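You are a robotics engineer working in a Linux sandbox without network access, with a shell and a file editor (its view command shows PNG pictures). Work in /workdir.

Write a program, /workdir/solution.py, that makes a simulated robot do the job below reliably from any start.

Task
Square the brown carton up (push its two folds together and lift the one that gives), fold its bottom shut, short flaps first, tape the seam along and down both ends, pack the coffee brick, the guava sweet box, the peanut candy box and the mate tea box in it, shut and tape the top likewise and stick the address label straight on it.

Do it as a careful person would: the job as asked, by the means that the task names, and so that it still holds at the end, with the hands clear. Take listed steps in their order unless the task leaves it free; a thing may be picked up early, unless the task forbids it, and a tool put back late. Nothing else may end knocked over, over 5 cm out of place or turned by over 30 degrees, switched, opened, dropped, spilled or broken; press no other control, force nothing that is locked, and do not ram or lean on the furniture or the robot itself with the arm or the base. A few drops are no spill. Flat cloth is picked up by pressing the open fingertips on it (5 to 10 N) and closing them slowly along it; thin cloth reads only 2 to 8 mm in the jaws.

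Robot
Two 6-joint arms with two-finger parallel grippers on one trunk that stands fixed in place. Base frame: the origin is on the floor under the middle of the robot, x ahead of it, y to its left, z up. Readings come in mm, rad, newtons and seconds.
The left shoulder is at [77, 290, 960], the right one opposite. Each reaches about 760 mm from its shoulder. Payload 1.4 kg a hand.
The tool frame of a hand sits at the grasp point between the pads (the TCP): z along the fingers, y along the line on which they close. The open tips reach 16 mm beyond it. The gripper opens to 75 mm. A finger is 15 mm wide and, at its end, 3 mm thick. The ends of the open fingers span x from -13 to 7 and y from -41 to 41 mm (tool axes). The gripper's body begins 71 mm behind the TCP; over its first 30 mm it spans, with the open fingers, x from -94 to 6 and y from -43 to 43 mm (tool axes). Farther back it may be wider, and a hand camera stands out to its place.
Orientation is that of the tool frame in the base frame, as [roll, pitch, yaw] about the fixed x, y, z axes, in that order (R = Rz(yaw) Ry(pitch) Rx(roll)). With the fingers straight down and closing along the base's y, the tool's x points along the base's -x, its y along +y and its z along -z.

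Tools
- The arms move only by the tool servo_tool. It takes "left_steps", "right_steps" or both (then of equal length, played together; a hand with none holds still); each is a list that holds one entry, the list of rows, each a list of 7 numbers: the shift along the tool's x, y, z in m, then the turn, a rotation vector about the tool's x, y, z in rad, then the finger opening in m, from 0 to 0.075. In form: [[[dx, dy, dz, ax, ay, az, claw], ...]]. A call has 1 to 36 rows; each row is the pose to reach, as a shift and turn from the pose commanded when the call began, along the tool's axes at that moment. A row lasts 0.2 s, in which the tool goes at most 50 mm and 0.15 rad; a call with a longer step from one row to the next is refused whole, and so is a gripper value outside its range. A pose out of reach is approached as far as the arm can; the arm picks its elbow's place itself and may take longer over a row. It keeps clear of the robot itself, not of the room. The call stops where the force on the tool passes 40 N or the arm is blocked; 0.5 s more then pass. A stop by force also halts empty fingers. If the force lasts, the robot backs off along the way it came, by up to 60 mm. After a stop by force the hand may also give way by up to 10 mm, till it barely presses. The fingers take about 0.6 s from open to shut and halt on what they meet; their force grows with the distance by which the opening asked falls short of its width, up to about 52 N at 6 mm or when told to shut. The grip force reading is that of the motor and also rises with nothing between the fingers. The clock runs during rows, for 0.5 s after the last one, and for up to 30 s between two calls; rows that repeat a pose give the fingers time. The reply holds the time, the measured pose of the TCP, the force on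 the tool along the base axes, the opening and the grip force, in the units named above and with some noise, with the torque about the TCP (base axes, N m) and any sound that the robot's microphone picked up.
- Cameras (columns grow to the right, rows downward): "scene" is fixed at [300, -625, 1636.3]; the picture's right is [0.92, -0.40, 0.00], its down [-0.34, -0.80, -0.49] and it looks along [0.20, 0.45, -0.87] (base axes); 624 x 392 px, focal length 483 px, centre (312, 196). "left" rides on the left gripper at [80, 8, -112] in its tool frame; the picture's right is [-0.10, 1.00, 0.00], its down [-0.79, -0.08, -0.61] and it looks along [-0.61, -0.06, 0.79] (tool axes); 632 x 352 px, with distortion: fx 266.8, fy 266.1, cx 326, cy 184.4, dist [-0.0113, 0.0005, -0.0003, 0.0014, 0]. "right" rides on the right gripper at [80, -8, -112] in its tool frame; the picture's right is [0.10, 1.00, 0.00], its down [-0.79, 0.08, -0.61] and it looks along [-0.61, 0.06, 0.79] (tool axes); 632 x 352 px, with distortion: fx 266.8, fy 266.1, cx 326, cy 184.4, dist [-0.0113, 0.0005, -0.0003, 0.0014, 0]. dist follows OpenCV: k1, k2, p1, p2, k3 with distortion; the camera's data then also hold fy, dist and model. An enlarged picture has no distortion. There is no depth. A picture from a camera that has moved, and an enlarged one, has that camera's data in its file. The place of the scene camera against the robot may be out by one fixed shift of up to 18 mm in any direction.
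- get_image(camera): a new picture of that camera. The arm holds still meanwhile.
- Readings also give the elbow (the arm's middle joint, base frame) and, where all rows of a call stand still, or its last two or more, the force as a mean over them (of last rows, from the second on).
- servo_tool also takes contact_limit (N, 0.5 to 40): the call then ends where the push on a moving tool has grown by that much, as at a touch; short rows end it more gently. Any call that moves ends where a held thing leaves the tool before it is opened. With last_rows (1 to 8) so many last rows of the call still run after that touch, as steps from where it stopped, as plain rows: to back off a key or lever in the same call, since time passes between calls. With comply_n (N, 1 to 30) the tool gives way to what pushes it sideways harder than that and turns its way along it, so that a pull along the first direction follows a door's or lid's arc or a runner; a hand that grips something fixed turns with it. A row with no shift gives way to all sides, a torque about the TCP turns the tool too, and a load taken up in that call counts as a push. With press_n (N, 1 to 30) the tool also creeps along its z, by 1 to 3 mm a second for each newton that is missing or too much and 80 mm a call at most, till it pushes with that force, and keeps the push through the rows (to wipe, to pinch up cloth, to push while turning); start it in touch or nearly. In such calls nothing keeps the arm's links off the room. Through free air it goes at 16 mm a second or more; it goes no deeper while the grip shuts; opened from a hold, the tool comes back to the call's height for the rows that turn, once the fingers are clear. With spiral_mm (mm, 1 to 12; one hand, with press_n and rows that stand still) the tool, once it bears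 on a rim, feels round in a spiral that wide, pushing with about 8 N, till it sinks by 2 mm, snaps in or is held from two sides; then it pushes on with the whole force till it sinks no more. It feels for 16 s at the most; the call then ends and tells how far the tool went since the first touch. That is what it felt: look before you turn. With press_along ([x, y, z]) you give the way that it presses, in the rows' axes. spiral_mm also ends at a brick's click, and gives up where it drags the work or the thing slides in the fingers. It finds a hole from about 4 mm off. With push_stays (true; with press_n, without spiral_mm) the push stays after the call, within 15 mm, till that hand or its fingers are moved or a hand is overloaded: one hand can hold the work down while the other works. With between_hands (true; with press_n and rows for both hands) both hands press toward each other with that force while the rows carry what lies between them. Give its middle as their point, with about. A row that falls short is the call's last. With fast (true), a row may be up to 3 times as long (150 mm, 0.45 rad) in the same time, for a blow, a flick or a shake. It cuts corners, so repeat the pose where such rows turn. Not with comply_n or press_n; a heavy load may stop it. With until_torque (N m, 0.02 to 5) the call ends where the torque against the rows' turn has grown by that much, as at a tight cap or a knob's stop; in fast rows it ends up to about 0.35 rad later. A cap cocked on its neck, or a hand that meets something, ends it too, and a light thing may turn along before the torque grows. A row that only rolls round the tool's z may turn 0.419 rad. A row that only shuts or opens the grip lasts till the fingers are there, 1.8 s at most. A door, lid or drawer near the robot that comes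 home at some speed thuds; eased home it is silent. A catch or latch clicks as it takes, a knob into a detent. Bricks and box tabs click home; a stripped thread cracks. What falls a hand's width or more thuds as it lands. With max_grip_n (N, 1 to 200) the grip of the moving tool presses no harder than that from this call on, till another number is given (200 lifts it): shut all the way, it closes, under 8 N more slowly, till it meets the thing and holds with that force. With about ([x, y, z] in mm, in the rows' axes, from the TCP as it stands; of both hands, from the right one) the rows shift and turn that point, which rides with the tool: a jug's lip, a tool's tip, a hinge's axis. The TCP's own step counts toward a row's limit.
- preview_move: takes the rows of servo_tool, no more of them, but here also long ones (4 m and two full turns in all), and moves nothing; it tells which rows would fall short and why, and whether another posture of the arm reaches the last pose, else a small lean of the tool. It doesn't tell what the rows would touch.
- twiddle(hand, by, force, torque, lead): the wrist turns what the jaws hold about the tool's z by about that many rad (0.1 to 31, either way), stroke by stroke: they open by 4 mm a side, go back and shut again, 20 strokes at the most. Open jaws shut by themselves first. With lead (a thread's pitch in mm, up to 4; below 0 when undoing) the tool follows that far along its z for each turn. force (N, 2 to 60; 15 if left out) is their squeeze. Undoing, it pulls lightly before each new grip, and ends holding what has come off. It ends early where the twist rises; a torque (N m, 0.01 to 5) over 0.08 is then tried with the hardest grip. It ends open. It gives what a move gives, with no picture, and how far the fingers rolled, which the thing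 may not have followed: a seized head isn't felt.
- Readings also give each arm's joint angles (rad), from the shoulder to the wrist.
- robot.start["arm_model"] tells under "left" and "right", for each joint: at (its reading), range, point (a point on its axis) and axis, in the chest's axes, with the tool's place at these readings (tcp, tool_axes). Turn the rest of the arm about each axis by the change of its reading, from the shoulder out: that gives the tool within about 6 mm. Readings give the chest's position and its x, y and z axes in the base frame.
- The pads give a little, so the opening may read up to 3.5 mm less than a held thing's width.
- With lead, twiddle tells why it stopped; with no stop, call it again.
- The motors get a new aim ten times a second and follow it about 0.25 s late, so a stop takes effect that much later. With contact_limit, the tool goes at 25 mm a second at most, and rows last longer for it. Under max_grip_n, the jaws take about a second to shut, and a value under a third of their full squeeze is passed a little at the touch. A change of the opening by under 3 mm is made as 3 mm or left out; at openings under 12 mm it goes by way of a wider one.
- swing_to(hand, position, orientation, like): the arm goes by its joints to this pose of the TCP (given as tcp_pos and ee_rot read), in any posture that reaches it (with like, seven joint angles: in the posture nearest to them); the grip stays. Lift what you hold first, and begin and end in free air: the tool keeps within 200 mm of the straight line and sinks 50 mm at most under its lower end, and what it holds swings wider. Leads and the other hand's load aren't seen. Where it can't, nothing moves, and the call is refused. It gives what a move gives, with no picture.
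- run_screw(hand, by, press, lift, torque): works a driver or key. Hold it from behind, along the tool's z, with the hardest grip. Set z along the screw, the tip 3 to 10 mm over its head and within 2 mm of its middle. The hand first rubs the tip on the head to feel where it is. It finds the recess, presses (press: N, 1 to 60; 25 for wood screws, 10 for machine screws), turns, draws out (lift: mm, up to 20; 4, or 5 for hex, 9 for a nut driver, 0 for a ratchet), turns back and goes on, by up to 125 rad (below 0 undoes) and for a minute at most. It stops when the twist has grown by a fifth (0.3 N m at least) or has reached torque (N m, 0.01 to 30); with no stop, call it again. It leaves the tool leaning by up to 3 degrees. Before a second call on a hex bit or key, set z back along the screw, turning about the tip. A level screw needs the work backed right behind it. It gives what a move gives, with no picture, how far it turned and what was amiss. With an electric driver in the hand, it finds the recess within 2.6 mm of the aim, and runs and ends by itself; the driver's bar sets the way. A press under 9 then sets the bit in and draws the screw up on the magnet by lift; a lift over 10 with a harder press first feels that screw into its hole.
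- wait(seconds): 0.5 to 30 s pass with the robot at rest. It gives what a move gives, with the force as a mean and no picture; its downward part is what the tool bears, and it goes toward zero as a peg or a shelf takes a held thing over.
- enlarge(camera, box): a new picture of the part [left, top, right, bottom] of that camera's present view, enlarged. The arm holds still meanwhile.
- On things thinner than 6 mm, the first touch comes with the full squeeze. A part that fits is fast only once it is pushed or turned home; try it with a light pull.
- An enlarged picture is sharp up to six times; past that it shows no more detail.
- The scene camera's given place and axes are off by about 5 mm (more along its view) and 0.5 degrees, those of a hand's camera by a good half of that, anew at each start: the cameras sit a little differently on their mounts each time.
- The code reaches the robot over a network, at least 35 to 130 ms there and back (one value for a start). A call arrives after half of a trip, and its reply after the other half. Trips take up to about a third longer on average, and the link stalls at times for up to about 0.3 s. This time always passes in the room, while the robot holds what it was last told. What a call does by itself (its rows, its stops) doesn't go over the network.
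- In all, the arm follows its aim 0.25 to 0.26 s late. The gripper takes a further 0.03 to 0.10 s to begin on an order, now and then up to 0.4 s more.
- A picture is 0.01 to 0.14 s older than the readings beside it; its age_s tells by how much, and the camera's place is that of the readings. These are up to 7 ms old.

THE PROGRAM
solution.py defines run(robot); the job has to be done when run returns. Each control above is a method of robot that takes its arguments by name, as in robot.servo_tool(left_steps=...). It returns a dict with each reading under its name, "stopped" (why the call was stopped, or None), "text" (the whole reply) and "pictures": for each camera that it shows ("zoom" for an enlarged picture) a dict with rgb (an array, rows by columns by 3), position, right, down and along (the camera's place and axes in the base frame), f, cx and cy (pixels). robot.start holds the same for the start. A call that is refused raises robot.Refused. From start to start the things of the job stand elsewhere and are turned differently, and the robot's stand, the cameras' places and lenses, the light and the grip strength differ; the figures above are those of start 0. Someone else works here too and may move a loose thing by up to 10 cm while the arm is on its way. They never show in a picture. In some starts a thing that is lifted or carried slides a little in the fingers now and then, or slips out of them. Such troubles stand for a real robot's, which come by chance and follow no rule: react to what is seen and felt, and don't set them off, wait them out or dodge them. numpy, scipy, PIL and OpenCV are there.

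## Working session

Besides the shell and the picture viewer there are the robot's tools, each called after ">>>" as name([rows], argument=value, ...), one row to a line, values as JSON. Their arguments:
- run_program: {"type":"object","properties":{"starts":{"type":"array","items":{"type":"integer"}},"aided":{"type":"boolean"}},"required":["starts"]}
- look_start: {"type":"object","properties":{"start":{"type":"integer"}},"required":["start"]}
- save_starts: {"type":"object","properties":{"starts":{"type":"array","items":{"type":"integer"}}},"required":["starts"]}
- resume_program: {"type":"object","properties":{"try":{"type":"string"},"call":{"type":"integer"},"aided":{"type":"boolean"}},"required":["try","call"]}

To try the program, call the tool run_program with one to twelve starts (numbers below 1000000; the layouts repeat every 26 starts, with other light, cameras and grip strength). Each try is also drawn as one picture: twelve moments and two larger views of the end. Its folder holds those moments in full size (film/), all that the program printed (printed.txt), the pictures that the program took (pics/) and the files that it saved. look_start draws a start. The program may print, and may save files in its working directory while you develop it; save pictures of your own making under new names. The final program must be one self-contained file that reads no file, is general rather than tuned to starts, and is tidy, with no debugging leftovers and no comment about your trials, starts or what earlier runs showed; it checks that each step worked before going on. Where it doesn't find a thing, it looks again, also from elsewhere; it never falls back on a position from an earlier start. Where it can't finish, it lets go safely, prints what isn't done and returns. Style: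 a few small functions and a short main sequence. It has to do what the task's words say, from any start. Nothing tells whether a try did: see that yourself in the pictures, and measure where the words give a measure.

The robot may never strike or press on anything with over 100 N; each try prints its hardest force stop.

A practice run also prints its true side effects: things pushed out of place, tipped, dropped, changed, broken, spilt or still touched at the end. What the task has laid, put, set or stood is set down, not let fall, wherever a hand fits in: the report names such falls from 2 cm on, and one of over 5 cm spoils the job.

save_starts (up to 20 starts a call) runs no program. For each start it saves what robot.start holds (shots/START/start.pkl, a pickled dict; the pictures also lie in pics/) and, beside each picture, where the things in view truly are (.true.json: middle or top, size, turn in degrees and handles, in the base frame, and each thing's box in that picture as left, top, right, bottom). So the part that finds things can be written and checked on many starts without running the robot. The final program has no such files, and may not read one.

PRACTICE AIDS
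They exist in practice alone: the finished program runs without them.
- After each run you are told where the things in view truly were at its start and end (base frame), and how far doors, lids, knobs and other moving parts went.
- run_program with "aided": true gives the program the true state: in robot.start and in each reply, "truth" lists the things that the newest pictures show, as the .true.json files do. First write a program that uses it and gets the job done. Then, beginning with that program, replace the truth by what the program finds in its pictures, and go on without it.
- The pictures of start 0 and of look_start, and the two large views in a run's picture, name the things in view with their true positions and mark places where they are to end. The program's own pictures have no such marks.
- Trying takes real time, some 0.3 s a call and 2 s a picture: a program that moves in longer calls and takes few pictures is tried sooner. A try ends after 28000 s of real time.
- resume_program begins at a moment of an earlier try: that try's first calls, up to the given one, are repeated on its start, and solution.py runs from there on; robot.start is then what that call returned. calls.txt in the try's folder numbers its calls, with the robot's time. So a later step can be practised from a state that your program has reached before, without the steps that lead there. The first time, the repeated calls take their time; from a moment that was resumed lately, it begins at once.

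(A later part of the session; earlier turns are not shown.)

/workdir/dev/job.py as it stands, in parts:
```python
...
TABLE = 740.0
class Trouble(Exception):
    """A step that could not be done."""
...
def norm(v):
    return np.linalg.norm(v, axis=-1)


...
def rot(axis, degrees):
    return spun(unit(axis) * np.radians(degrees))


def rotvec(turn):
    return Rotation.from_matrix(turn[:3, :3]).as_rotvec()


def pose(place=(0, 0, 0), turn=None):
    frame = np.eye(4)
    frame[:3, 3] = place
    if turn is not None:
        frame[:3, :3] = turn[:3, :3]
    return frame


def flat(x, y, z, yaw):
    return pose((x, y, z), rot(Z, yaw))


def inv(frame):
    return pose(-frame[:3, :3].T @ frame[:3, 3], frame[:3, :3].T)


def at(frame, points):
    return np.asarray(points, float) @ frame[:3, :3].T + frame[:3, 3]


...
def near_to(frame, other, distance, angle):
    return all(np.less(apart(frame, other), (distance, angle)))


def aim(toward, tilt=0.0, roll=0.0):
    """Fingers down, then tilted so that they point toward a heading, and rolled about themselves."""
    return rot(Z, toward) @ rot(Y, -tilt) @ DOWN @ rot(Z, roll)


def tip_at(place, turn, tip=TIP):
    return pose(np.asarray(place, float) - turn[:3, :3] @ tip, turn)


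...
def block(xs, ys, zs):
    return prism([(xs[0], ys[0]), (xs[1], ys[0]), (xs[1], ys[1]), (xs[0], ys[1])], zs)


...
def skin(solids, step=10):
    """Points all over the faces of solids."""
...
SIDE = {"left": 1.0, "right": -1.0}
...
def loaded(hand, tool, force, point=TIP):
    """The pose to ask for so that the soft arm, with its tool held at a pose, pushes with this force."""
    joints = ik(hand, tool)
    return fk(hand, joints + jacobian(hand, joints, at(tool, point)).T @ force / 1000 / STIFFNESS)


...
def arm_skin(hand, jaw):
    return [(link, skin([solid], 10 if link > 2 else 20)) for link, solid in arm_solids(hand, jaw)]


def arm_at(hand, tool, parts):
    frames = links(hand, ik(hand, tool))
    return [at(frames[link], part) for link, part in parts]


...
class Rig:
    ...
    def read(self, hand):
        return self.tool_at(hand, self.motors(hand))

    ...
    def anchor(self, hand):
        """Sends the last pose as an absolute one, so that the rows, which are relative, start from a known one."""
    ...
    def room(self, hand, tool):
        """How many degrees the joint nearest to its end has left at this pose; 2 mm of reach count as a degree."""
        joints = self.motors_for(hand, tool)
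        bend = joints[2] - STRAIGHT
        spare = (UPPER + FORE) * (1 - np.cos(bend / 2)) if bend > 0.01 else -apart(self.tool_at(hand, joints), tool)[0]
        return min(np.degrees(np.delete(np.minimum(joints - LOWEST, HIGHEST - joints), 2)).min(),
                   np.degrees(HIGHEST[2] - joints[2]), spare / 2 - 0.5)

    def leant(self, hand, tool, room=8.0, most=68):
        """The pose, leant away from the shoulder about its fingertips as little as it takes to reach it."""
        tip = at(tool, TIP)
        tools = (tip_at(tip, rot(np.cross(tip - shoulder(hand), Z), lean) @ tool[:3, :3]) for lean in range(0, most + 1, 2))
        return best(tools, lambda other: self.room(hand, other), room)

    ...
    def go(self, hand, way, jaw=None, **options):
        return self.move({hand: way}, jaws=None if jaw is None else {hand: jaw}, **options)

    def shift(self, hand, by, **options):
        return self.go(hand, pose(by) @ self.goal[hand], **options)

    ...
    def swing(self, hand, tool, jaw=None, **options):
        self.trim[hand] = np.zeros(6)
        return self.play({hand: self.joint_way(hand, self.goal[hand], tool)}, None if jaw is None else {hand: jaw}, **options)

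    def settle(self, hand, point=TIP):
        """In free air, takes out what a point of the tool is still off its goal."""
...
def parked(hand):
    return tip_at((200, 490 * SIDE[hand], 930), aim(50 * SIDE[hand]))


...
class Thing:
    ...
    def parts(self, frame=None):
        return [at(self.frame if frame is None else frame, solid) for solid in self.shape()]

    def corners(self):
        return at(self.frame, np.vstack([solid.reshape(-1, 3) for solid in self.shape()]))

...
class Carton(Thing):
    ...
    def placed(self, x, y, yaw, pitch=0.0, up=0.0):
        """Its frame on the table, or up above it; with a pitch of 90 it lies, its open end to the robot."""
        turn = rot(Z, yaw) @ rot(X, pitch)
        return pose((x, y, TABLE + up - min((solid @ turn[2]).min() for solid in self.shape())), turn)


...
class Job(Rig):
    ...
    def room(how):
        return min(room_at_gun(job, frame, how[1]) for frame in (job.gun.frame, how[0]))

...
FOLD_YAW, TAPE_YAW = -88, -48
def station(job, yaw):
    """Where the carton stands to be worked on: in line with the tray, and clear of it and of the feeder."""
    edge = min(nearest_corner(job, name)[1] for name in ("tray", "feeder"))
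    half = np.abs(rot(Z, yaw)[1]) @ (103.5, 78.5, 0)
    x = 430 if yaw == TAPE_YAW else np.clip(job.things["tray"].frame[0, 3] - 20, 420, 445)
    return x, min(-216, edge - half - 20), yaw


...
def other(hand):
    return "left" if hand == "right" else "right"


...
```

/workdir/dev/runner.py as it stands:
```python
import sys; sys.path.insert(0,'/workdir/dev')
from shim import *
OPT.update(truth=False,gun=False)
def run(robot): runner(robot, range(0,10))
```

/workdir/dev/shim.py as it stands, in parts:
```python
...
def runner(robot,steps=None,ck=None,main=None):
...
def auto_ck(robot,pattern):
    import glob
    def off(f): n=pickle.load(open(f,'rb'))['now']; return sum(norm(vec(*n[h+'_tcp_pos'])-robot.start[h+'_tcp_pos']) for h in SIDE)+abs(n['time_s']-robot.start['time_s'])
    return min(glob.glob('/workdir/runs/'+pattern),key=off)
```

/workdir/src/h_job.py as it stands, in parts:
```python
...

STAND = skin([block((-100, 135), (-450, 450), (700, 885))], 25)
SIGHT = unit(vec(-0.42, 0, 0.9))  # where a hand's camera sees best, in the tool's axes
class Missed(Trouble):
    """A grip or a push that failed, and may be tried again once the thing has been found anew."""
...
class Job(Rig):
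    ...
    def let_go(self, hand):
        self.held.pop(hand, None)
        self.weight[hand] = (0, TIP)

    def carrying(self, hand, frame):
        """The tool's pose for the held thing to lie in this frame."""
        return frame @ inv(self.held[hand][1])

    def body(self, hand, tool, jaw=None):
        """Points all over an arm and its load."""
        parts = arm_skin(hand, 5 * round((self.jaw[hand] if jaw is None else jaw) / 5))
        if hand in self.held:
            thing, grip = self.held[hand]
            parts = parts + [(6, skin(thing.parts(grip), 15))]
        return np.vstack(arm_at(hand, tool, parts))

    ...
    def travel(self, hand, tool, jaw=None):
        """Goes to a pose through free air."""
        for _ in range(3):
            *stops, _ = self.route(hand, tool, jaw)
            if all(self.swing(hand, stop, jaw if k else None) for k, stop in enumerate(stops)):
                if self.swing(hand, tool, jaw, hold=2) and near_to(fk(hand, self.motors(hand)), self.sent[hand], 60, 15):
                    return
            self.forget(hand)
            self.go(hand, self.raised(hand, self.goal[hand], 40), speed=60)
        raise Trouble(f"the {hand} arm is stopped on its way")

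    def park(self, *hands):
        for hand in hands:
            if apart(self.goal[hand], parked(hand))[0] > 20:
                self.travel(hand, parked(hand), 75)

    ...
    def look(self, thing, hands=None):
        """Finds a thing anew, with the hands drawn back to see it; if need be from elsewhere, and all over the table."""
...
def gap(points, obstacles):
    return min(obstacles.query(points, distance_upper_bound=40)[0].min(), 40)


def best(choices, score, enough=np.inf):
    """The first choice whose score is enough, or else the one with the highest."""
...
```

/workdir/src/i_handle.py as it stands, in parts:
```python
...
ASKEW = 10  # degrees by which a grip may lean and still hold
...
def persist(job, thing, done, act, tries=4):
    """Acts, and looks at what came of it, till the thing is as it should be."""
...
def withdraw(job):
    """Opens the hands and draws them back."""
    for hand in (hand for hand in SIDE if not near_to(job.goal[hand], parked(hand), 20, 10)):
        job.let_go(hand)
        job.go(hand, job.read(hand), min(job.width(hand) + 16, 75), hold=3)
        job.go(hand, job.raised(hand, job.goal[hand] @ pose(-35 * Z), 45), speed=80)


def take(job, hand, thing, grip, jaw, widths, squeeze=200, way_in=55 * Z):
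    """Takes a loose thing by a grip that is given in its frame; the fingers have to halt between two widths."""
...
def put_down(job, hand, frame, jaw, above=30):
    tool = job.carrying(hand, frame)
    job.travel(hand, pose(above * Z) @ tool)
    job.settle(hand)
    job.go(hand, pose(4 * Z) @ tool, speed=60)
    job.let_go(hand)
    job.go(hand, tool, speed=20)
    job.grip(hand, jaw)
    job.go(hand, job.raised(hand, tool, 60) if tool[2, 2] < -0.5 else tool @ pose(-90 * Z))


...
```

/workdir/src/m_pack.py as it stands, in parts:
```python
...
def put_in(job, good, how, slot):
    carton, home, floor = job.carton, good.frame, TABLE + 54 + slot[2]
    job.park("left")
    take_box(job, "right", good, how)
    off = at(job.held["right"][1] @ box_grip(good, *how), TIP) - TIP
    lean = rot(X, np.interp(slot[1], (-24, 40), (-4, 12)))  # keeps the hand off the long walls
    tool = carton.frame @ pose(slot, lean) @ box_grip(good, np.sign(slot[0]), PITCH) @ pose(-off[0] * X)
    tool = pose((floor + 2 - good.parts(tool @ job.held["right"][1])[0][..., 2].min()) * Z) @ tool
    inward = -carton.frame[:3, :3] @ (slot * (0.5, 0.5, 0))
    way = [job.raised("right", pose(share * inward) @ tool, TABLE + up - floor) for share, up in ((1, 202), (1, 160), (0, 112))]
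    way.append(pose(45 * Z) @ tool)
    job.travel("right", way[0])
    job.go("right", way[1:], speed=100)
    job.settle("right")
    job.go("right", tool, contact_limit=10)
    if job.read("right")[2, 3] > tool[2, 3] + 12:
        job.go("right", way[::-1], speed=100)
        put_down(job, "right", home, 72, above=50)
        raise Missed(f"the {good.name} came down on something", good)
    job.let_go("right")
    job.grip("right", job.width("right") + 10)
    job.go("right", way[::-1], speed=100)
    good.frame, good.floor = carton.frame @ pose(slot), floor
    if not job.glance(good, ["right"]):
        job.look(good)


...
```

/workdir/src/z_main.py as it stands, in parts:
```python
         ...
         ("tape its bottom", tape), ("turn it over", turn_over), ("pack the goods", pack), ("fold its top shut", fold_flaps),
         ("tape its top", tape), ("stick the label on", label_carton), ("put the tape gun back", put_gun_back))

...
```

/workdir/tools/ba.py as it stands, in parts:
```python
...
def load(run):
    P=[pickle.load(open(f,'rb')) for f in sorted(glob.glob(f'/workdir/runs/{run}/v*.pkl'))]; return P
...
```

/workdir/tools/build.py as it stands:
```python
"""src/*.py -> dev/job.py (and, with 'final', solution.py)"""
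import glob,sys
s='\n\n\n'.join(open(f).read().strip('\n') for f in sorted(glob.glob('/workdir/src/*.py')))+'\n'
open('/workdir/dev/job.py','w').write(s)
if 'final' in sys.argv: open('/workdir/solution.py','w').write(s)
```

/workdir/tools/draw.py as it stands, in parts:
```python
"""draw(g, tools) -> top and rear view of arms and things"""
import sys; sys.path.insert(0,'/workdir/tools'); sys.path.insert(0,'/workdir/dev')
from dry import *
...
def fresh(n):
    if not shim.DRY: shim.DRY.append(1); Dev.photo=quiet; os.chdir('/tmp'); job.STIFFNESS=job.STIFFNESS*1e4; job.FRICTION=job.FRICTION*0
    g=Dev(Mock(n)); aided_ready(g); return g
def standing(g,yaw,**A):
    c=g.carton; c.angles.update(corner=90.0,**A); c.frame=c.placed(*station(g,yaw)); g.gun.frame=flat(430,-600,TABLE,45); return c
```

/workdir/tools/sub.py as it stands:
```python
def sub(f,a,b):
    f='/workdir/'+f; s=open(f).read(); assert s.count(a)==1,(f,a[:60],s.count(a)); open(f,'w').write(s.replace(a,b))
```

```bash
cd /workdir && cat > solution.py <<'E'
import sys; sys.path.insert(0,'/workdir/dev')
from shim import *
def main(g):
    rng=np.random.default_rng(1); out=[]
    for hand in ('right','left'):
        o=other(hand); g.anchor(o); g.swing(o,parked(o)); g.anchor(hand); g.swing(hand,tip_at((400,100*SIDE[hand],1000),aim(0,20)),hold=2)
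        k=0
        while k<(60 if hand=='right' else 30):
            y,z=rng.uniform(-60,160)*SIDE[hand],rng.uniform(760,1000); R=aim(rng.uniform(-110,30)*SIDE[hand],rng.uniform(0,65),rng.uniform(-110,110))
            tools=[tip_at((x,y,z),R) for x in np.linspace(430,185,36)]
            tools=tools[:next((i for i,t in enumerate(tools) if g.room(hand,t)<1),36)]
            if len(tools)<22: continue
            k+=1; sh=[inv(g.sent[hand])@t for t in tools]
            try: r=g.robot.preview_move(**{hand+'_steps':[[[*(t[:3,3]/1000),*rotvec(t),0.07] for t in sh]]})['text']
            except g.robot.Refused as e: r='REFUSED '+str(e)
            out.append((hand,tools,r))
    pickle.dump(out,open('probe.pkl','wb'))
def run(robot): runner(robot,main=main)
E
python3 tools/build.py
```

```text
(no output)
```

>>> run_program(starts=[36], aided=true)

```text
start 36: the program ran to its end; ended at 24 s after 98 calls; force stops 0; side effects: none; picture: runs/100_start36/film.png
truly, at the start (base frame, mm): brown carton middle [394.0, -170.0, 742.0], turned -98.0 degrees; coffee brick middle [339.0, 158.0, 764.0], turned -101.0 degrees; brown carton inside top [350.0, -164.0, 818.0], turned -98.0 degrees; guava sweet box middle [316.0, 60.0, 761.0], turned -106.0 degrees; peanut candy box middle [422.0, 139.0, 763.0], turned -104.0 degrees; mate tea box middle [400.0, 41.0, 764.0], turned -100.0 degrees; address label middle [526.0, 20.0, 815.0], turned -90.0 degrees; pantry tray middle [369.0, 99.0, 746.0], turned -103.0 degrees; brown carton left bottom flap middle [314.0, -134.0, 748.0], turned to 0.0 degrees (shut 90.0, open 0.0); brown carton front bottom flap middle [306.0, -158.0, 742.0], turned to 0.0 degrees (shut 90.0, open 0.0); brown carton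 left wall middle [398.0, -146.0, 748.0], turned to 2.0 degrees (shut 90.0, open 0.0); brown carton back bottom flap middle [285.0, -306.0, 751.0], turned to 0.0 degrees (shut 90.0, open 0.0); brown carton back wall middle [373.0, -319.0, 751.0], turned to 178.0 degrees (shut 90.0, open 0.0); brown carton right bottom flap middle [286.0, -332.0, 744.0], turned to -0.0 degrees (shut 90.0, open 0.0); brown carton left top flap middle [482.0, -158.0, 748.0], turned to 0.0 degrees (shut 90.0, open 0.0); brown carton front top flap middle [482.0, -183.0, 742.0], turned to 0.0 degrees (shut 90.0, open 0.0)
truly, at the end (base frame, mm): brown carton middle [394.0, -170.0, 742.0], turned -98.0 degrees; coffee brick middle [339.0, 158.0, 764.0], turned -101.0 degrees; brown carton inside top [350.0, -164.0, 818.0], turned -98.0 degrees; guava sweet box middle [316.0, 60.0, 761.0], turned -106.0 degrees; peanut candy box middle [422.0, 139.0, 763.0], turned -104.0 degrees; mate tea box middle [400.0, 41.0, 764.0], turned -100.0 degrees; address label middle [526.0, 20.0, 815.0], turned -90.0 degrees; brown carton right bottom flap middle [286.0, -332.0, 744.0], turned to -0.0 degrees (shut 90.0, open 0.0); brown carton back bottom flap middle [285.0, -306.0, 751.0], turned to 0.0 degrees (shut 90.0, open 0.0); pantry tray middle [369.0, 99.0, 746.0], turned -103.0 degrees; brown carton right wall middle [370.0, -344.0, 744.0], turned to 2.0 degrees (shut 90.0, open 0.0); label feeder middle [559.0, 19.0, 777.0], turned -90.0 degrees; brown carton back wall middle [373.0, -319.0, 751.0], turned to 178.0 degrees (shut 90.0, open 0.0); red tape gun middle [423.0, -597.0, 769.0], turned 19.0 degrees; brown carton right top flap middle [454.0, -356.0, 744.0], turned to -0.0 degrees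 (shut 90.0, open 0.0); brown carton back top flap middle [461.0, -331.0, 751.0], turned to 0.0 degrees (shut 90.0, open 0.0)
truly, parts that move: brown carton left bottom flap turns from 90 (shut) to 0 (open) degrees: 0 at the start, 0 to 0 on the way, 0 at the end; brown carton front bottom flap turns from 90 (shut) to 0 (open) degrees: 0 at the start, 0 to 0 on the way, 0 at the end; brown carton left wall turns from 90 (shut) to 0 (open) degrees: 2 at the start, 2 to 2 on the way, 2 at the end; brown carton back bottom flap turns from 90 (shut) to 0 (open) degrees: 0 at the start, 0 to 0 on the way, 0 at the end; brown carton back wall turns from 90 (shut) to 0 (open) degrees: 178 at the start, 178 to 178 on the way, 178 at the end; brown carton right bottom flap turns from 90 (shut) to 0 (open) degrees: -0 at the start, -0 to -0 on the way, -0 at the end; brown carton left top flap turns from 90 (shut) to 0 (open) degrees: 0 at the start, 0 to 0 on the way, 0 at the end; brown carton front top flap turns from 90 (shut) to 0 (open) degrees: 0 at the start, 0 to 0 on the way, 0 at the end
```

```bash
cd /workdir && cp dev/runner.py solution.py && python3 -c "
import pickle
P=pickle.load(open('runs/100_start36/probe.pkl','rb'))
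for h,t,r in P[:6]: print(h,r[:700].replace('\n',' | '));print()
print(sum('body' in r for h,t,r in P))"
```

```text
right every row is in reach

right every row is in reach

right right hand would fall short: row 27, 28, 29, 30, 31, 32, 33, 34, 35, 36 (row 27: the arm would meet the robot's body; short by 7.0 mm and 0.0 rad; no clear posture reaches the last pose from here)

right every row is in reach

right right hand would fall short: row 16, 17, 18, 19, 20, 21, 22, 23, 24, 25, 26, 27, 28, 29, 30, 31, 32, 33, 34, 35, 36 (row 16: the arm would meet the robot's body; short by 9.0 mm and 0.0 rad; no clear posture reaches the last pose from here)

right right hand would fall short: row 21, 22, 23, 24, 25, 26, 27, 28, 29, 30, 31, 32, 33, 34, 35, 36 (row 21: the arm would meet the robot's body; short by 8.0 mm and 0.0 rad; no clear posture reaches the last pose from here)

40
```

```bash
cd /workdir && cat > /tmp/tr.py <<'E'
import sys,pickle,re; sys.path.insert(0,'/workdir/dev')
from job import *
from scipy.optimize import differential_evolution
P=pickle.load(open('runs/100_start36/probe.pkl','rb'))
hit,free=[],[]
for h,t,r in P:
    m=re.search(r"row (\d+): the arm would meet the robot's body",r)
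    cl=lambda T:np.vstack([p for (l,_),p in zip(arm_skin(h,70),arm_at(h,T,arm_skin(h,70))) if l>1])
    if m and int(m[1])>1: hit.append((h,cl(t[int(m[1])-1])))
    elif 'every' in r: free.append((h,cl(t[-1])))
    else: print(r[-150:])
def d(c,p):
    x,y,r=p; q=np.maximum(np.abs(c[:,:2])-(x-r,y-r),0); return (norm(q,axis=1)-r).min()
f=lambda p:sum(abs(d(c,p))**1.5 for h,c in hit)+sum(max(0,-d(c,p))**1.5 for h,c in free)
s=differential_evolution(f,[(30,220),(30,260),(10,140)],seed=1,maxiter=25,popsize=8); print(s.x,s.fun)
print([round(d(c,s.x)) for h,c in hit]); print(sorted(round(d(c,s.x)) for h,c in free))
for h,c in hit:
    x,y,r=s.x; q=np.maximum(np.abs(c[:,:2])-(x-r,y-r),0); print(h[0],c[norm(q,axis=1).argmin()].round().astype(int),end=' ')
E
python3 /tmp/tr.py
```

```text
Traceback (most recent call last):
  File "/tmp/tr.py", line 14, in <lambda>
    f=lambda p:sum(abs(d(c,p))**1.5 for h,c in hit)+sum(max(0,-d(c,p))**1.5 for h,c in free)
               ~~~^^^^^^^^^^^^^^^^^^^^^^^^^^^^^^^^^
  File "/tmp/tr.py", line 14, in <genexpr>
    f=lambda p:sum(abs(d(c,p))**1.5 for h,c in hit)+sum(max(0,-d(c,p))**1.5 for h,c in free)
                       ~^^^^^
  File "/tmp/tr.py", line 13, in d
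    x,y,r=p; q=np.maximum(np.abs(c[:,:2])-(x-r,y-r),0); return (norm(q,axis=1)-r).min()
                                                                ~~~~^^^^^^^^^^
TypeError: norm() got an unexpected keyword argument 'axis'

The above exception was the direct cause of the following exception:

Traceback (most recent call last):
  File "/tmp/tr.py", line 15, in <module>
    s=differential_evolution(f,[(30,220),(30,260),(10,140)],seed=1,maxiter=25,popsize=8); print(s.x,s.fun)
RuntimeError: The map-like callable must be of the form f(func, iterable), returning a sequence of numbers the same length as 'iterable'
```

```bash
cd /workdir && sed -i 's/norm(q,axis=1)/np.linalg.norm(q,axis=1)/g' /tmp/tr.py && python3 /tmp/tr.py 2>&1 | tail
```

```text
[158.59048173 220.64432913  10.        ] 2706.5263300739443
[-10, -10, -10, -10, -10, -10, -10, -10, -10, -10, -10, -10, -10, -10, -10, -10, -10, -10, -10, -10, -10, -10, -10, -5, -10, 0, -10, -10, -10, -10, -10, -10, 1, -10, -10, 4, -10, 0, -10, -10]
[-10, -10, -10, -10, -10, -10, -10, -10, -10, -10, -10, -10, -10, -10, -10, -10, -10, -10, -10, -10, -10, -10, -10, -10, -10, -10, -10, -10, -10, -10, -10, -10, -10, -10, -10, -10, -10, -10, -10, -10, -10, -10, -10, -10, -10, -10, -10, -10, -10, -10]
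r [ 149  -65 1064] r [ 146 -147  953] r [ 148 -189  937] r [ 146 -106  901] r [  75 -210 1258] r [139 -80 981] r [ 139 -185 1247] r [146  13 903] r [  85 -201 1256] r [ 146 -113  903] r [ 140 -143  937] r [148 -90 909] r [126  10 920] r [ 145 -187  974] r [145 -66 870] r [140 -29 970] r [121 -24 903] r [ 147 -147 1035] r [ 146 -173  905] r [ 103 -176 1245] r [ 110  -89 1161] r [137  36 936] r [147 -91 932] r [ 154 -159  930] r [ 145 -144  914] r [ 154 -219 1007] r [134 -30 875] r [ 147 -107  904] r [110  -7 909] l [ 141  209 1094] l [ 148  149 1008] l [143 -26 940] l [159 214 875] l [147  71 868] l [ 147  155 1046] l [162 148 846] l [146 -19 898] l [ 158  175 1013] l [148 125 956] l [148  33 977] 
```

```bash
cd /workdir && cat > /tmp/tr2.py <<'E'
exec(open('/tmp/tr.py').read().split('def d(')[0])
def sd(c,p):
    x,y,r=p[:3]; r=min(r,y); q=np.c_[c[:,0],np.abs(c[:,1])]-(x-r,y-r); a=np.linalg.norm(np.maximum(q,0),axis=1)+np.minimum(q.max(1),0)-r
    q=c[:,[0,2]]-p[3:5]; b=np.linalg.norm(np.maximum(q,0),axis=1)+np.minimum(q.max(1),0)
    return np.minimum(a,b)
hit=[(h,c[c[:,0]<230]) for h,c in hit]; free=[(h,c[c[:,0]<230]) for h,c in free if c[:,0].min()<230]
f=lambda p:sum(min(abs(sd(c,p).min()),25) for h,c in hit)+sum(max(0,-sd(c,p).min()) for h,c in free)
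s=differential_evolution(f,[(30,220),(30,260),(10,140),(60,200),(800,1000)],seed=1,maxiter=40,popsize=10); print(s.x,s.fun)
print(sorted(round(sd(c,s.x).min()) for h,c in free))
for h,c in hit:
    d=sd(c,s.x); print(h[0],round(d.min()),c[d.argmin()].round().astype(int).tolist(),end='; ')
E
python3 /tmp/tr2.py 2>&1 | tail
```

```text
[ 30.42952344  30.          34.19205032 159.95556242 860.63108579] 235.40308853514125
[-30, 1, 3, 5, 6, 6, 7, 7, 7, 8, 15, 17, 17, 17, 20, 22, 23, 25, 26, 28, 28, 28, 29, 29, 35, 38, 38, 39, 41, 45, 46, 47, 48, 52, 53, 54, 57, 59, 61, 68, 69, 70, 82, 91, 95, 101, 103, 106, 108, 116]
r 6 [164, 1, 864]; r -2 [158, -76, 817]; r -7 [153, -132, 844]; r -6 [154, 31, 826]; r 2 [162, -56, 857]; r 0 [158, -83, 860]; r 2 [162, -122, 823]; r -1 [159, 40, 856]; r 13 [173, -14, 862]; r 0 [160, -110, 861]; r -1 [159, -163, 856]; r -2 [158, -83, 854]; r 0 [160, -33, 858]; r 7 [167, -113, 828]; r 0 [159, -3, 861]; r -30 [-7, 0, 963]; r 0 [160, -3, 856]; r -1 [159, -141, 853]; r -10 [150, -81, 838]; r 15 [175, -6, 849]; r -1 [159, 69, 818]; r 0 [157, 7, 861]; r -9 [151, -12, 830]; r 7 [166, -39, 822]; r -4 [156, -145, 854]; r 57 [192, -145, 908]; r 2 [158, -39, 863]; r -3 [157, -61, 857]; r -1 [159, -45, 854]; l 0 [160, 172, 859]; l 3 [163, 130, 852]; l -2 [156, 5, 858]; l 7 [166, 212, 864]; l 0 [160, 65, 857]; l 5 [165, 73, 857]; l 2 [162, 148, 846]; l -3 [156, -1, 857]; l 85 [146, 279, 946]; l 5 [165, -5, 859]; l 1 [161, 65, 850]; 
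```

```bash
cd /workdir && awk '$1>=315 && $1<=375' runs/099_start51/trace.txt | grep -v "genexpr\|park" | cut -c1-110; grep -n "coffee\|CK 4" runs/099_start51/log.txt | cut -c1-160
```

```text
318 t728 take:1197 |r (360,121,824) e(-2,-2,2) F(0,-1,0) w72 
321 t730 take:1203 |r (360,123,801) e(-3,-1,-5) F(2,2,-1) w72 
322 t731 take:1204 |r (363,128,807) e(1,4,1) F(2,4,0) w72 
323 t732 take:1204 |r (365,128,810) e(3,3,4) F(-2,-4,0) w72 
324 t734 take:1205 |r (364,124,771) e(1,0,4) F(0,0,0) w72 
325 t737 take:1206 |r (365,126,768) e(2,2,0) F(0,0,0) w49 
326 t738 take_box:1816 |r (364,122,820) e(1,-2,2) F(-1,-1,-1) w49 
328 t743 put_in:1876 |r (429,-222,978) e(-4,-3,-1) F(2,1,-1) w48 
329 t745 put_in:1877 |r (451,-241,829) e(-2,-1,0) F(0,-1,0) w48 
330 t748 put_in:1879 |r (453,-240,785) e(0,0,2) F(0,1,0) w48 
331 t749 put_in:1885 |r (454,-239,783) e(0,1,0) F(0,0,0) w58 
332 t752 put_in:1886 |r (434,-218,979) e(2,1,1) F(0,-1,0) w58 
336 t762 pack:1907 |r (349,-352,983) e(-1,0,0) F(0,1,1) w74 
341 t778 take:1197 |r (371,22,815) e(0,-1,-2) F(-1,-1,-1) w74 
344 t780 take:1203 |r (373,23,799) e(1,1,-1) F(-1,0,1) w74 
345 t782 take:1205 |r (374,23,760) e(2,1,-2) F(-1,0,0) w74 
346 t784 take:1206 |r (374,23,757) e(3,1,-4) F(0,0,1) w50 
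347 t786 take_box:1816 |r (373,23,810) e(1,1,-2) F(0,1,-2) w50 
350 t798 put_in:1876 |r (437,-205,962) e(2,0,-1) F(2,0,-2) w50 
351 t800 put_in:1877 |r (453,-185,810) e(-2,-2,-3) F(0,0,-1) w50 
352 t801 put_in:1878 |r (459,-185,812) e(3,-2,-1) F(1,0,-1) w50 
353 t802 put_in:1878 |r (456,-183,814) e(1,0,1) F(2,0,-2) w50 
354 t804 put_in:1879 |r (455,-183,770) e(0,0,1) F(1,0,0) w50 
355 t805 put_in:1885 |r (455,-182,769) e(0,1,1) F(0,0,2) w60 
356 t808 put_in:1886 |r (436,-203,967) e(0,2,4) F(0,0,0) w60 
359 t812 pack:1907 |r (351,-349,984) e(-2,2,1) F(0,-1,0) w74 
363 t827 take:1197 |l (452,128,821) e(5,-1,0) F(-2,0,0) w72 
366 t828 take:1203 |l (441,130,803) e(-7,1,-1) F(2,-1,0) w72 
367 t829 take:1204 |l (454,128,805) e(6,-1,1) F(2,-1,0) w72 
368 t830 take:1204 |l (449,128,804) e(1,-1,0) F(0,0,-1) w72 
369 t832 take:1205 |l (449,128,766) e(1,-1,1) F(0,0,1) w72 
370 t835 take:1206 |l (450,127,765) e(2,-2,0) F(-1,0,0) w48 
371 t836 take_box:1816 |l (450,128,817) e(2,-1,1) F(1,0,-3) w48 
373 t846 put_down:1215 |l (360,31,811) e(0,2,0) F(-1,1,-1) w48 
374 t847 put_down:1217 |l (362,30,770) e(2,1,1) F(0,0,0) w48 
375 t848 put_down:1219 |l (363,28,768) e(3,0,2) F(2,-2,9) w48 
27:CK 4 call 315
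28:[320 t=728] L20 take_box>take:1198 coffee (364,110,744) y98 t0 e(0,2,0) q35
29:[334 t=752] L21 pack>put_in:1888 coffee (454,-261,747) y-93 t0 e(-2,0,0) q30
```

```bash
cd /workdir && cat > /tmp/e.py <<'E'
import sys; sys.path.insert(0,'/workdir/tools')
from sub import sub
sub('src/h_job.py','STAND = skin([block((-100, 135), (-450, 450), (700, 885))], 25)','STAND = skin([block((60, 135), (-450, 450), (860, 885)), block((140, 160), (-450, 450), (740, 862))], 14)')
sub('src/h_job.py','raise Trouble(f"the {hand} arm is stopped on its way")','raise Missed(f"the {hand} arm was stopped on its way")')
sub('src/i_handle.py','''    """Opens the hands and draws them back."""
    for hand in (hand for hand in SIDE if not near_to(job.goal[hand], parked(hand), 20, 10)):
        job.let_go(hand)
''','''    """Lowers what the hands carry till it rests, opens them and draws them back."""
    for hand in (hand for hand in SIDE if not near_to(job.goal[hand], parked(hand), 20, 10)):
        if hand in job.held:
            height = job.held[hand][0].corners()[:, 2].min() - TABLE
            job.let_go(hand)
            job.shift(hand, -height * Z, contact_limit=8)
''')
sub('src/i_handle.py','''    tool = job.carrying(hand, frame)
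    job.travel(hand, pose(above * Z) @ tool)
''','''    tool = job.leant(hand, job.carrying(hand, frame), 0, ASKEW)
    job.travel(hand, job.leant(hand, pose(above * Z) @ tool, 0, 2 * ASKEW))
''')
sub('src/m_pack.py','''    tool = pose((floor + 2 - good.parts(tool @ job.held["right"][1])[0][..., 2].min()) * Z) @ tool
''','''    lowest = np.sort(np.vstack(good.parts(tool @ job.held["right"][1])[0])[:, 2])[:3].mean()  # a tilted box is pressed level
    tool = pose((floor + 2 - lowest) * Z) @ tool
''')
sub('src/z_main.py','("stick the label on", label_carton), ("put the tape gun back", put_gun_back))','("put the tape gun back", put_gun_back), ("stick the label on", label_carton))')
E
python3 /tmp/e.py; cat > src/n_label.py <<'E'
# ---------------------------------------------------------------- the label

def label_place(carton):
    """On the near long flap, lengthwise."""
    return carton.frame @ flat(0, -34, 54, 0)


def label_grip(job):
    """A pinch on the label's free end; the hand is swung aside as far as the carton asks."""
    carton = cKDTree(skin(job.carton.parts()))
    grips = [tip_at((-33, 0, 0), aim(0, 68, 90) @ rot(Y, -swung)) for swung in range(0, 41, 8)]
    return best(grips, lambda grip: gap(job.body("left", job.label.frame @ grip, 36), carton), 18)


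def dab(job, place, x):
    tool = tip_at(at(place, (x, 0, 0)), aim(10))
    job.go("right", [pose(max(0, 15 - job.read("right")[2, 3] + tool[2, 3]) * Z) @ job.read("right"), pose(12 * Z) @ tool], speed=70)
    job.go("right", loaded("right", tool, -7 * Z), speed=30)


def stick_label(job):
    label, grip = job.label, label_grip(job)
    along = label.frame[:3, 0]
    take(job, "left", label, grip, 36, (-5, 5), way_in=17 * Z - 42 * along)
    job.shift("left", 30 * Z - 60 * along, speed=40)
    job.look(job.carton, ["right"])
    place = label_place(job.carton)
    tool = job.carrying("left", pose(5 * Z) @ place)
    job.travel("left", pose(60 * Z) @ tool)
    job.go("left", pose(25 * Z) @ tool, speed=50)
    job.settle("left")
    job.go("left", tool, speed=40)
    job.travel("right", tip_at(at(place, (32, 0, 60)), aim(10)), 30)
    dab(job, place, 32)
    job.let_go("left")
    label.frame = place
    job.grip("left", 16)
    job.go("left", pose(5 * Z - 30 * place[:3, 0]) @ tool, speed=30)
    job.go("left", pose(30 * Z - 70 * place[:3, 0]) @ tool)
    job.park("left")
    for x in (10, -15, -38):
        dab(job, place, x)
    job.shift("right", 70 * Z)
    job.look(job.carton, ["right"])


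def label_carton(job):
    label, carton = job.label, job.carton
    persist(job, label, lambda: near_to(label.frame, label_place(carton), 50, 180), lambda: stick_label(job))
    if not near_to(label.frame, label_place(carton), 25, 10):
        raise Trouble("the label doesn't lie straight")
E
python3 tools/build.py; cat > /tmp/lab.py <<'E'
import sys; sys.path.insert(0,'/workdir/tools')
from draw import *
for n in (5,6,8,10,12,18,21):
    g=fresh(n); c=standing(g,TAPE_YAW,near=90,far=90,left=90,right=90); c.other_end=90; c.frame=c.placed(*station(g,TAPE_YAW))
    G=label_grip(g); print(n,G[:3,2].round(2).tolist(),gap(g.body('left',g.label.frame@G,36),cKDTree(skin(c.parts()))))
E
python3 /tmp/lab.py; tools/d.sh 0-9 21 10 | cut -c1-150 | tail -70
```

```text
5 [0.93, 0.0, -0.37] 19.104747218891273
6 [0.89, -0.28, -0.36] 34.72410586270068
8 [0.85, -0.41, -0.34] 31.871929253410407
10 [0.92, -0.14, -0.37] 30.4349478906891
12 [0.93, 0.0, -0.37] 34.86089433442504
18 [0.89, -0.28, -0.36] 22.052743093693596
21 [0.79, -0.53, -0.32] 18.699333675493214
== 10 parkT:1095 L carton 1 | fold_long_flap:1569 L 2 j4 | stick_label:1947 L feeder 4 | dab:1940 hands 2 | pics 107 | real 70 s, sim 917 s, 386 calls
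== 21 fold_long_flap:1569 L 2 j4 | stick_label:1947 L feeder 3 | dab:1940 hands 2 | pics 111 | real 70 s, sim 927 s, 395 calls
```

```bash
cd /workdir && cat > /tmp/e.py <<'E'
import sys; sys.path.insert(0,'/workdir/tools')
from sub import sub
sub('src/n_label.py','''def label_grip(job):''','''def label_grip(job, away):''')
sub('src/n_label.py','''    carton = cKDTree(skin(job.carton.parts()))
''','''    carton, frames = cKDTree(skin(job.carton.parts())), [pose(share * away) @ job.label.frame for share in (0, 0.5, 1)]
''')
sub('src/n_label.py','''lambda grip: gap(job.body("left", job.label.frame @ grip, 36), carton), 18)''','''lambda grip: min(gap(job.body("left", frame @ grip, 36), carton) for frame in frames), 18)''')
sub('src/n_label.py','''    label, grip = job.label, label_grip(job)
    along = label.frame[:3, 0]
    take(job, "left", label, grip, 36, (-5, 5), way_in=17 * Z - 42 * along)
    job.shift("left", 30 * Z - 60 * along, speed=40)
''','''    label, away = job.label, 27 * Z - 60 * job.label.frame[:3, 0]
    take(job, "left", label, label_grip(job, away), 36, (-5, 5), way_in=0.7 * away)
    job.shift("left", away, speed=40)
''')
E
python3 /tmp/e.py; python3 tools/build.py; sed -i 's/label_grip(g)/label_grip(g,27*Z-60*g.label.frame[:3,0])/' /tmp/lab.py; python3 /tmp/lab.py
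cat > solution.py <<'E'
import sys; sys.path.insert(0,'/workdir/dev')
from shim import *
OPT.update(truth=False,gun=False)
def run(robot): runner(robot, (8,9), auto_ck(robot,'099_*/ck_7.pkl'))
E
```

```text
5 [0.93, 0.0, -0.37] 19.104747218891273
6 [0.89, -0.28, -0.36] 34.72410586270068
8 [0.85, -0.41, -0.34] 31.871929253410407
10 [0.92, -0.14, -0.37] 30.4349478906891
12 [0.92, -0.14, -0.37] 39.847445256565315
18 [0.89, -0.28, -0.36] 22.052743093693596
21 [0.71, -0.64, -0.29] 31.05880404363525
```

>>> resume_program(try="099_start47", call=551, aided=true)

```text
start 47: the program ran to its end; ended at 1310 s after 52 calls; force stops 0; side effects: none; picture: runs/101_start47/film.png
truly, at the start (base frame, mm): brown carton middle [464.0, -249.0, 742.0], turned -74.0 degrees; coffee brick middle [372.0, 159.0, 764.0], turned -90.0 degrees; brown carton inside top [422.0, -261.0, 818.0], turned -74.0 degrees; guava sweet box middle [368.0, 59.0, 761.0], turned -95.0 degrees; peanut candy box middle [458.0, 155.0, 763.0], turned -93.0 degrees; mate tea box middle [454.0, 55.0, 764.0], turned -89.0 degrees; address label middle [574.0, 8.0, 815.0], turned -73.0 degrees; brown carton left bottom flap middle [376.0, -248.0, 748.0], turned to 0.0 degrees (shut 90.0, open 0.0); brown carton front bottom flap middle [379.0, -273.0, 742.0], turned to 0.0 degrees (shut 90.0, open 0.0); brown carton left wall middle [458.0, -225.0, 748.0], turned to 2.0 degrees (shut 90.0, open 0.0); brown carton back bottom flap middle [420.0, -418.0, 751.0], turned to 0.0 degrees (shut 90.0, open 0.0); brown carton left top flap middle [539.0, -202.0, 748.0], turned to 0.0 degrees (shut 90.0, open 0.0); brown carton front top flap middle [550.0, -225.0, 742.0], turned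 to 0.0 degrees (shut 90.0, open 0.0); brown carton back wall middle [505.0, -393.0, 751.0], turned to 178.0 degrees (shut 90.0, open 0.0); brown carton back top flap middle [591.0, -369.0, 751.0], turned to 0.0 degrees (shut 90.0, open 0.0); pantry tray middle [413.0, 107.0, 746.0], turned -92.0 degrees
truly, at the end (base frame, mm): brown carton middle [482.0, -169.0, 792.0], turned -49.0 degrees; address label middle [395.0, -243.0, 845.0], turned -140.0 degrees; brown carton back top flap middle [395.0, -245.0, 843.0], turned to 90.2 degrees (shut 90.0, open 0.0); brown carton back wall middle [366.0, -270.0, 792.0], turned to 90.5 degrees (shut 90.0, open 0.0); brown carton right top flap middle [466.0, -268.0, 839.0], turned to 89.9 degrees (shut 90.0, open 0.0); brown carton left top flap middle [383.0, -171.0, 839.0], turned to 89.9 degrees (shut 90.0, open 0.0); brown carton front top flap middle [453.0, -194.0, 843.0], turned to 90.2 degrees (shut 90.0, open 0.0); brown carton right wall middle [491.0, -297.0, 792.0], turned to 89.5 degrees (shut 90.0, open 0.0); brown carton left wall middle [358.0, -143.0, 792.0], turned to 89.5 degrees (shut 90.0, open 0.0); brown carton front bottom flap middle [453.0, -194.0, 742.0], turned to 90.0 degrees (shut 90.0, open 0.0); red tape gun middle [468.0, -601.0, 769.0], turned 3.0 degrees
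truly, parts that move: brown carton left bottom flap turns from 90 (shut) to 0 (open) degrees: 0 at the start, 0 to 124.9 on the way, 89.7 at the end; brown carton front bottom flap turns from 90 (shut) to 0 (open) degrees: 0 at the start, -2.1 to 90.3 on the way, 90 at the end; brown carton left wall turns from 90 (shut) to 0 (open) degrees: 2 at the start, 2 to 135 on the way, 89.5 at the end; brown carton back bottom flap turns from 90 (shut) to 0 (open) degrees: 0 at the start, -12 to 90.3 on the way, 90 at the end; brown carton left top flap turns from 90 (shut) to 0 (open) degrees: 0 at the start, -1.2 to 110.2 on the way, 89.9 at the end; brown carton front top flap turns from 90 (shut) to 0 (open) degrees: 0 at the start, -12.7 to 90.3 on the way, 90.2 at the end; brown carton back wall turns from 90 (shut) to 0 (open) degrees: 178 at the start, 45 to 178 on the way, 90.5 at the end; brown carton back top flap turns from 90 (shut) to 0 (open) degrees: 0 at the start, -2.2 to 90.3 on the way, 90.2 at the end
```

```bash
cd /workdir && cut -c1-170 runs/101_start47/log.txt; cp dev/runner.py solution.py; ls runs/101_start47/film runs/101_start47/pics | tail -30 | tr '\n' ' '
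```

```text
[555 t=1220] L46 take_gun>take:1201 tape (458,-594,740) y45 t0 e(4,4,0) q32
[568 t=1241] L47 put_gun_back>move_gun:1302 tape (472,-598,740) y4 t0 e(4,3,0) q35
CK 8 call 568
[572 t=1250] L48 stick_label>take:1201 label (570,11,815) y18 t0 e(-4,3,0) q44
[579 t=1264] L49 label_carton>stick_label:1947 carton (423,-218,794) y-49 t0 n90 r87 f90 l90 c90 e(-2,1,2) q40
[600 t=1306] L50 label_carton>stick_label:1965 carton (424,-220,794) y-50 t0 n90 r87 f90 l90 c90 e(0,0,2) q40
[603 t=1310] L51 label_carton label (395,-242,848) y-50 t0 e(0,1,3) q49
CK 9 call 603
real 139 s, sim 1310 s, 603 calls
10_1137s.png 11_1310s.png  runs/101_start47/pics: 606_zoom.json 606_zoom.png 609_right.json 609_right.png 610_zoom.json 610_zoom.png 622_right.json 622_right.png 623_zoom.json 623_zoom.png 626_left.json 626_left.png 627_zoom.json 627_zoom.png 633_right.json 633_right.png 634_zoom.json 634_zoom.png 655_right.json 655_right.png 656_zoom.json 656_zoom.png 658_right.json 658_right.png 659_zoom.json 659_zoom.png 
```

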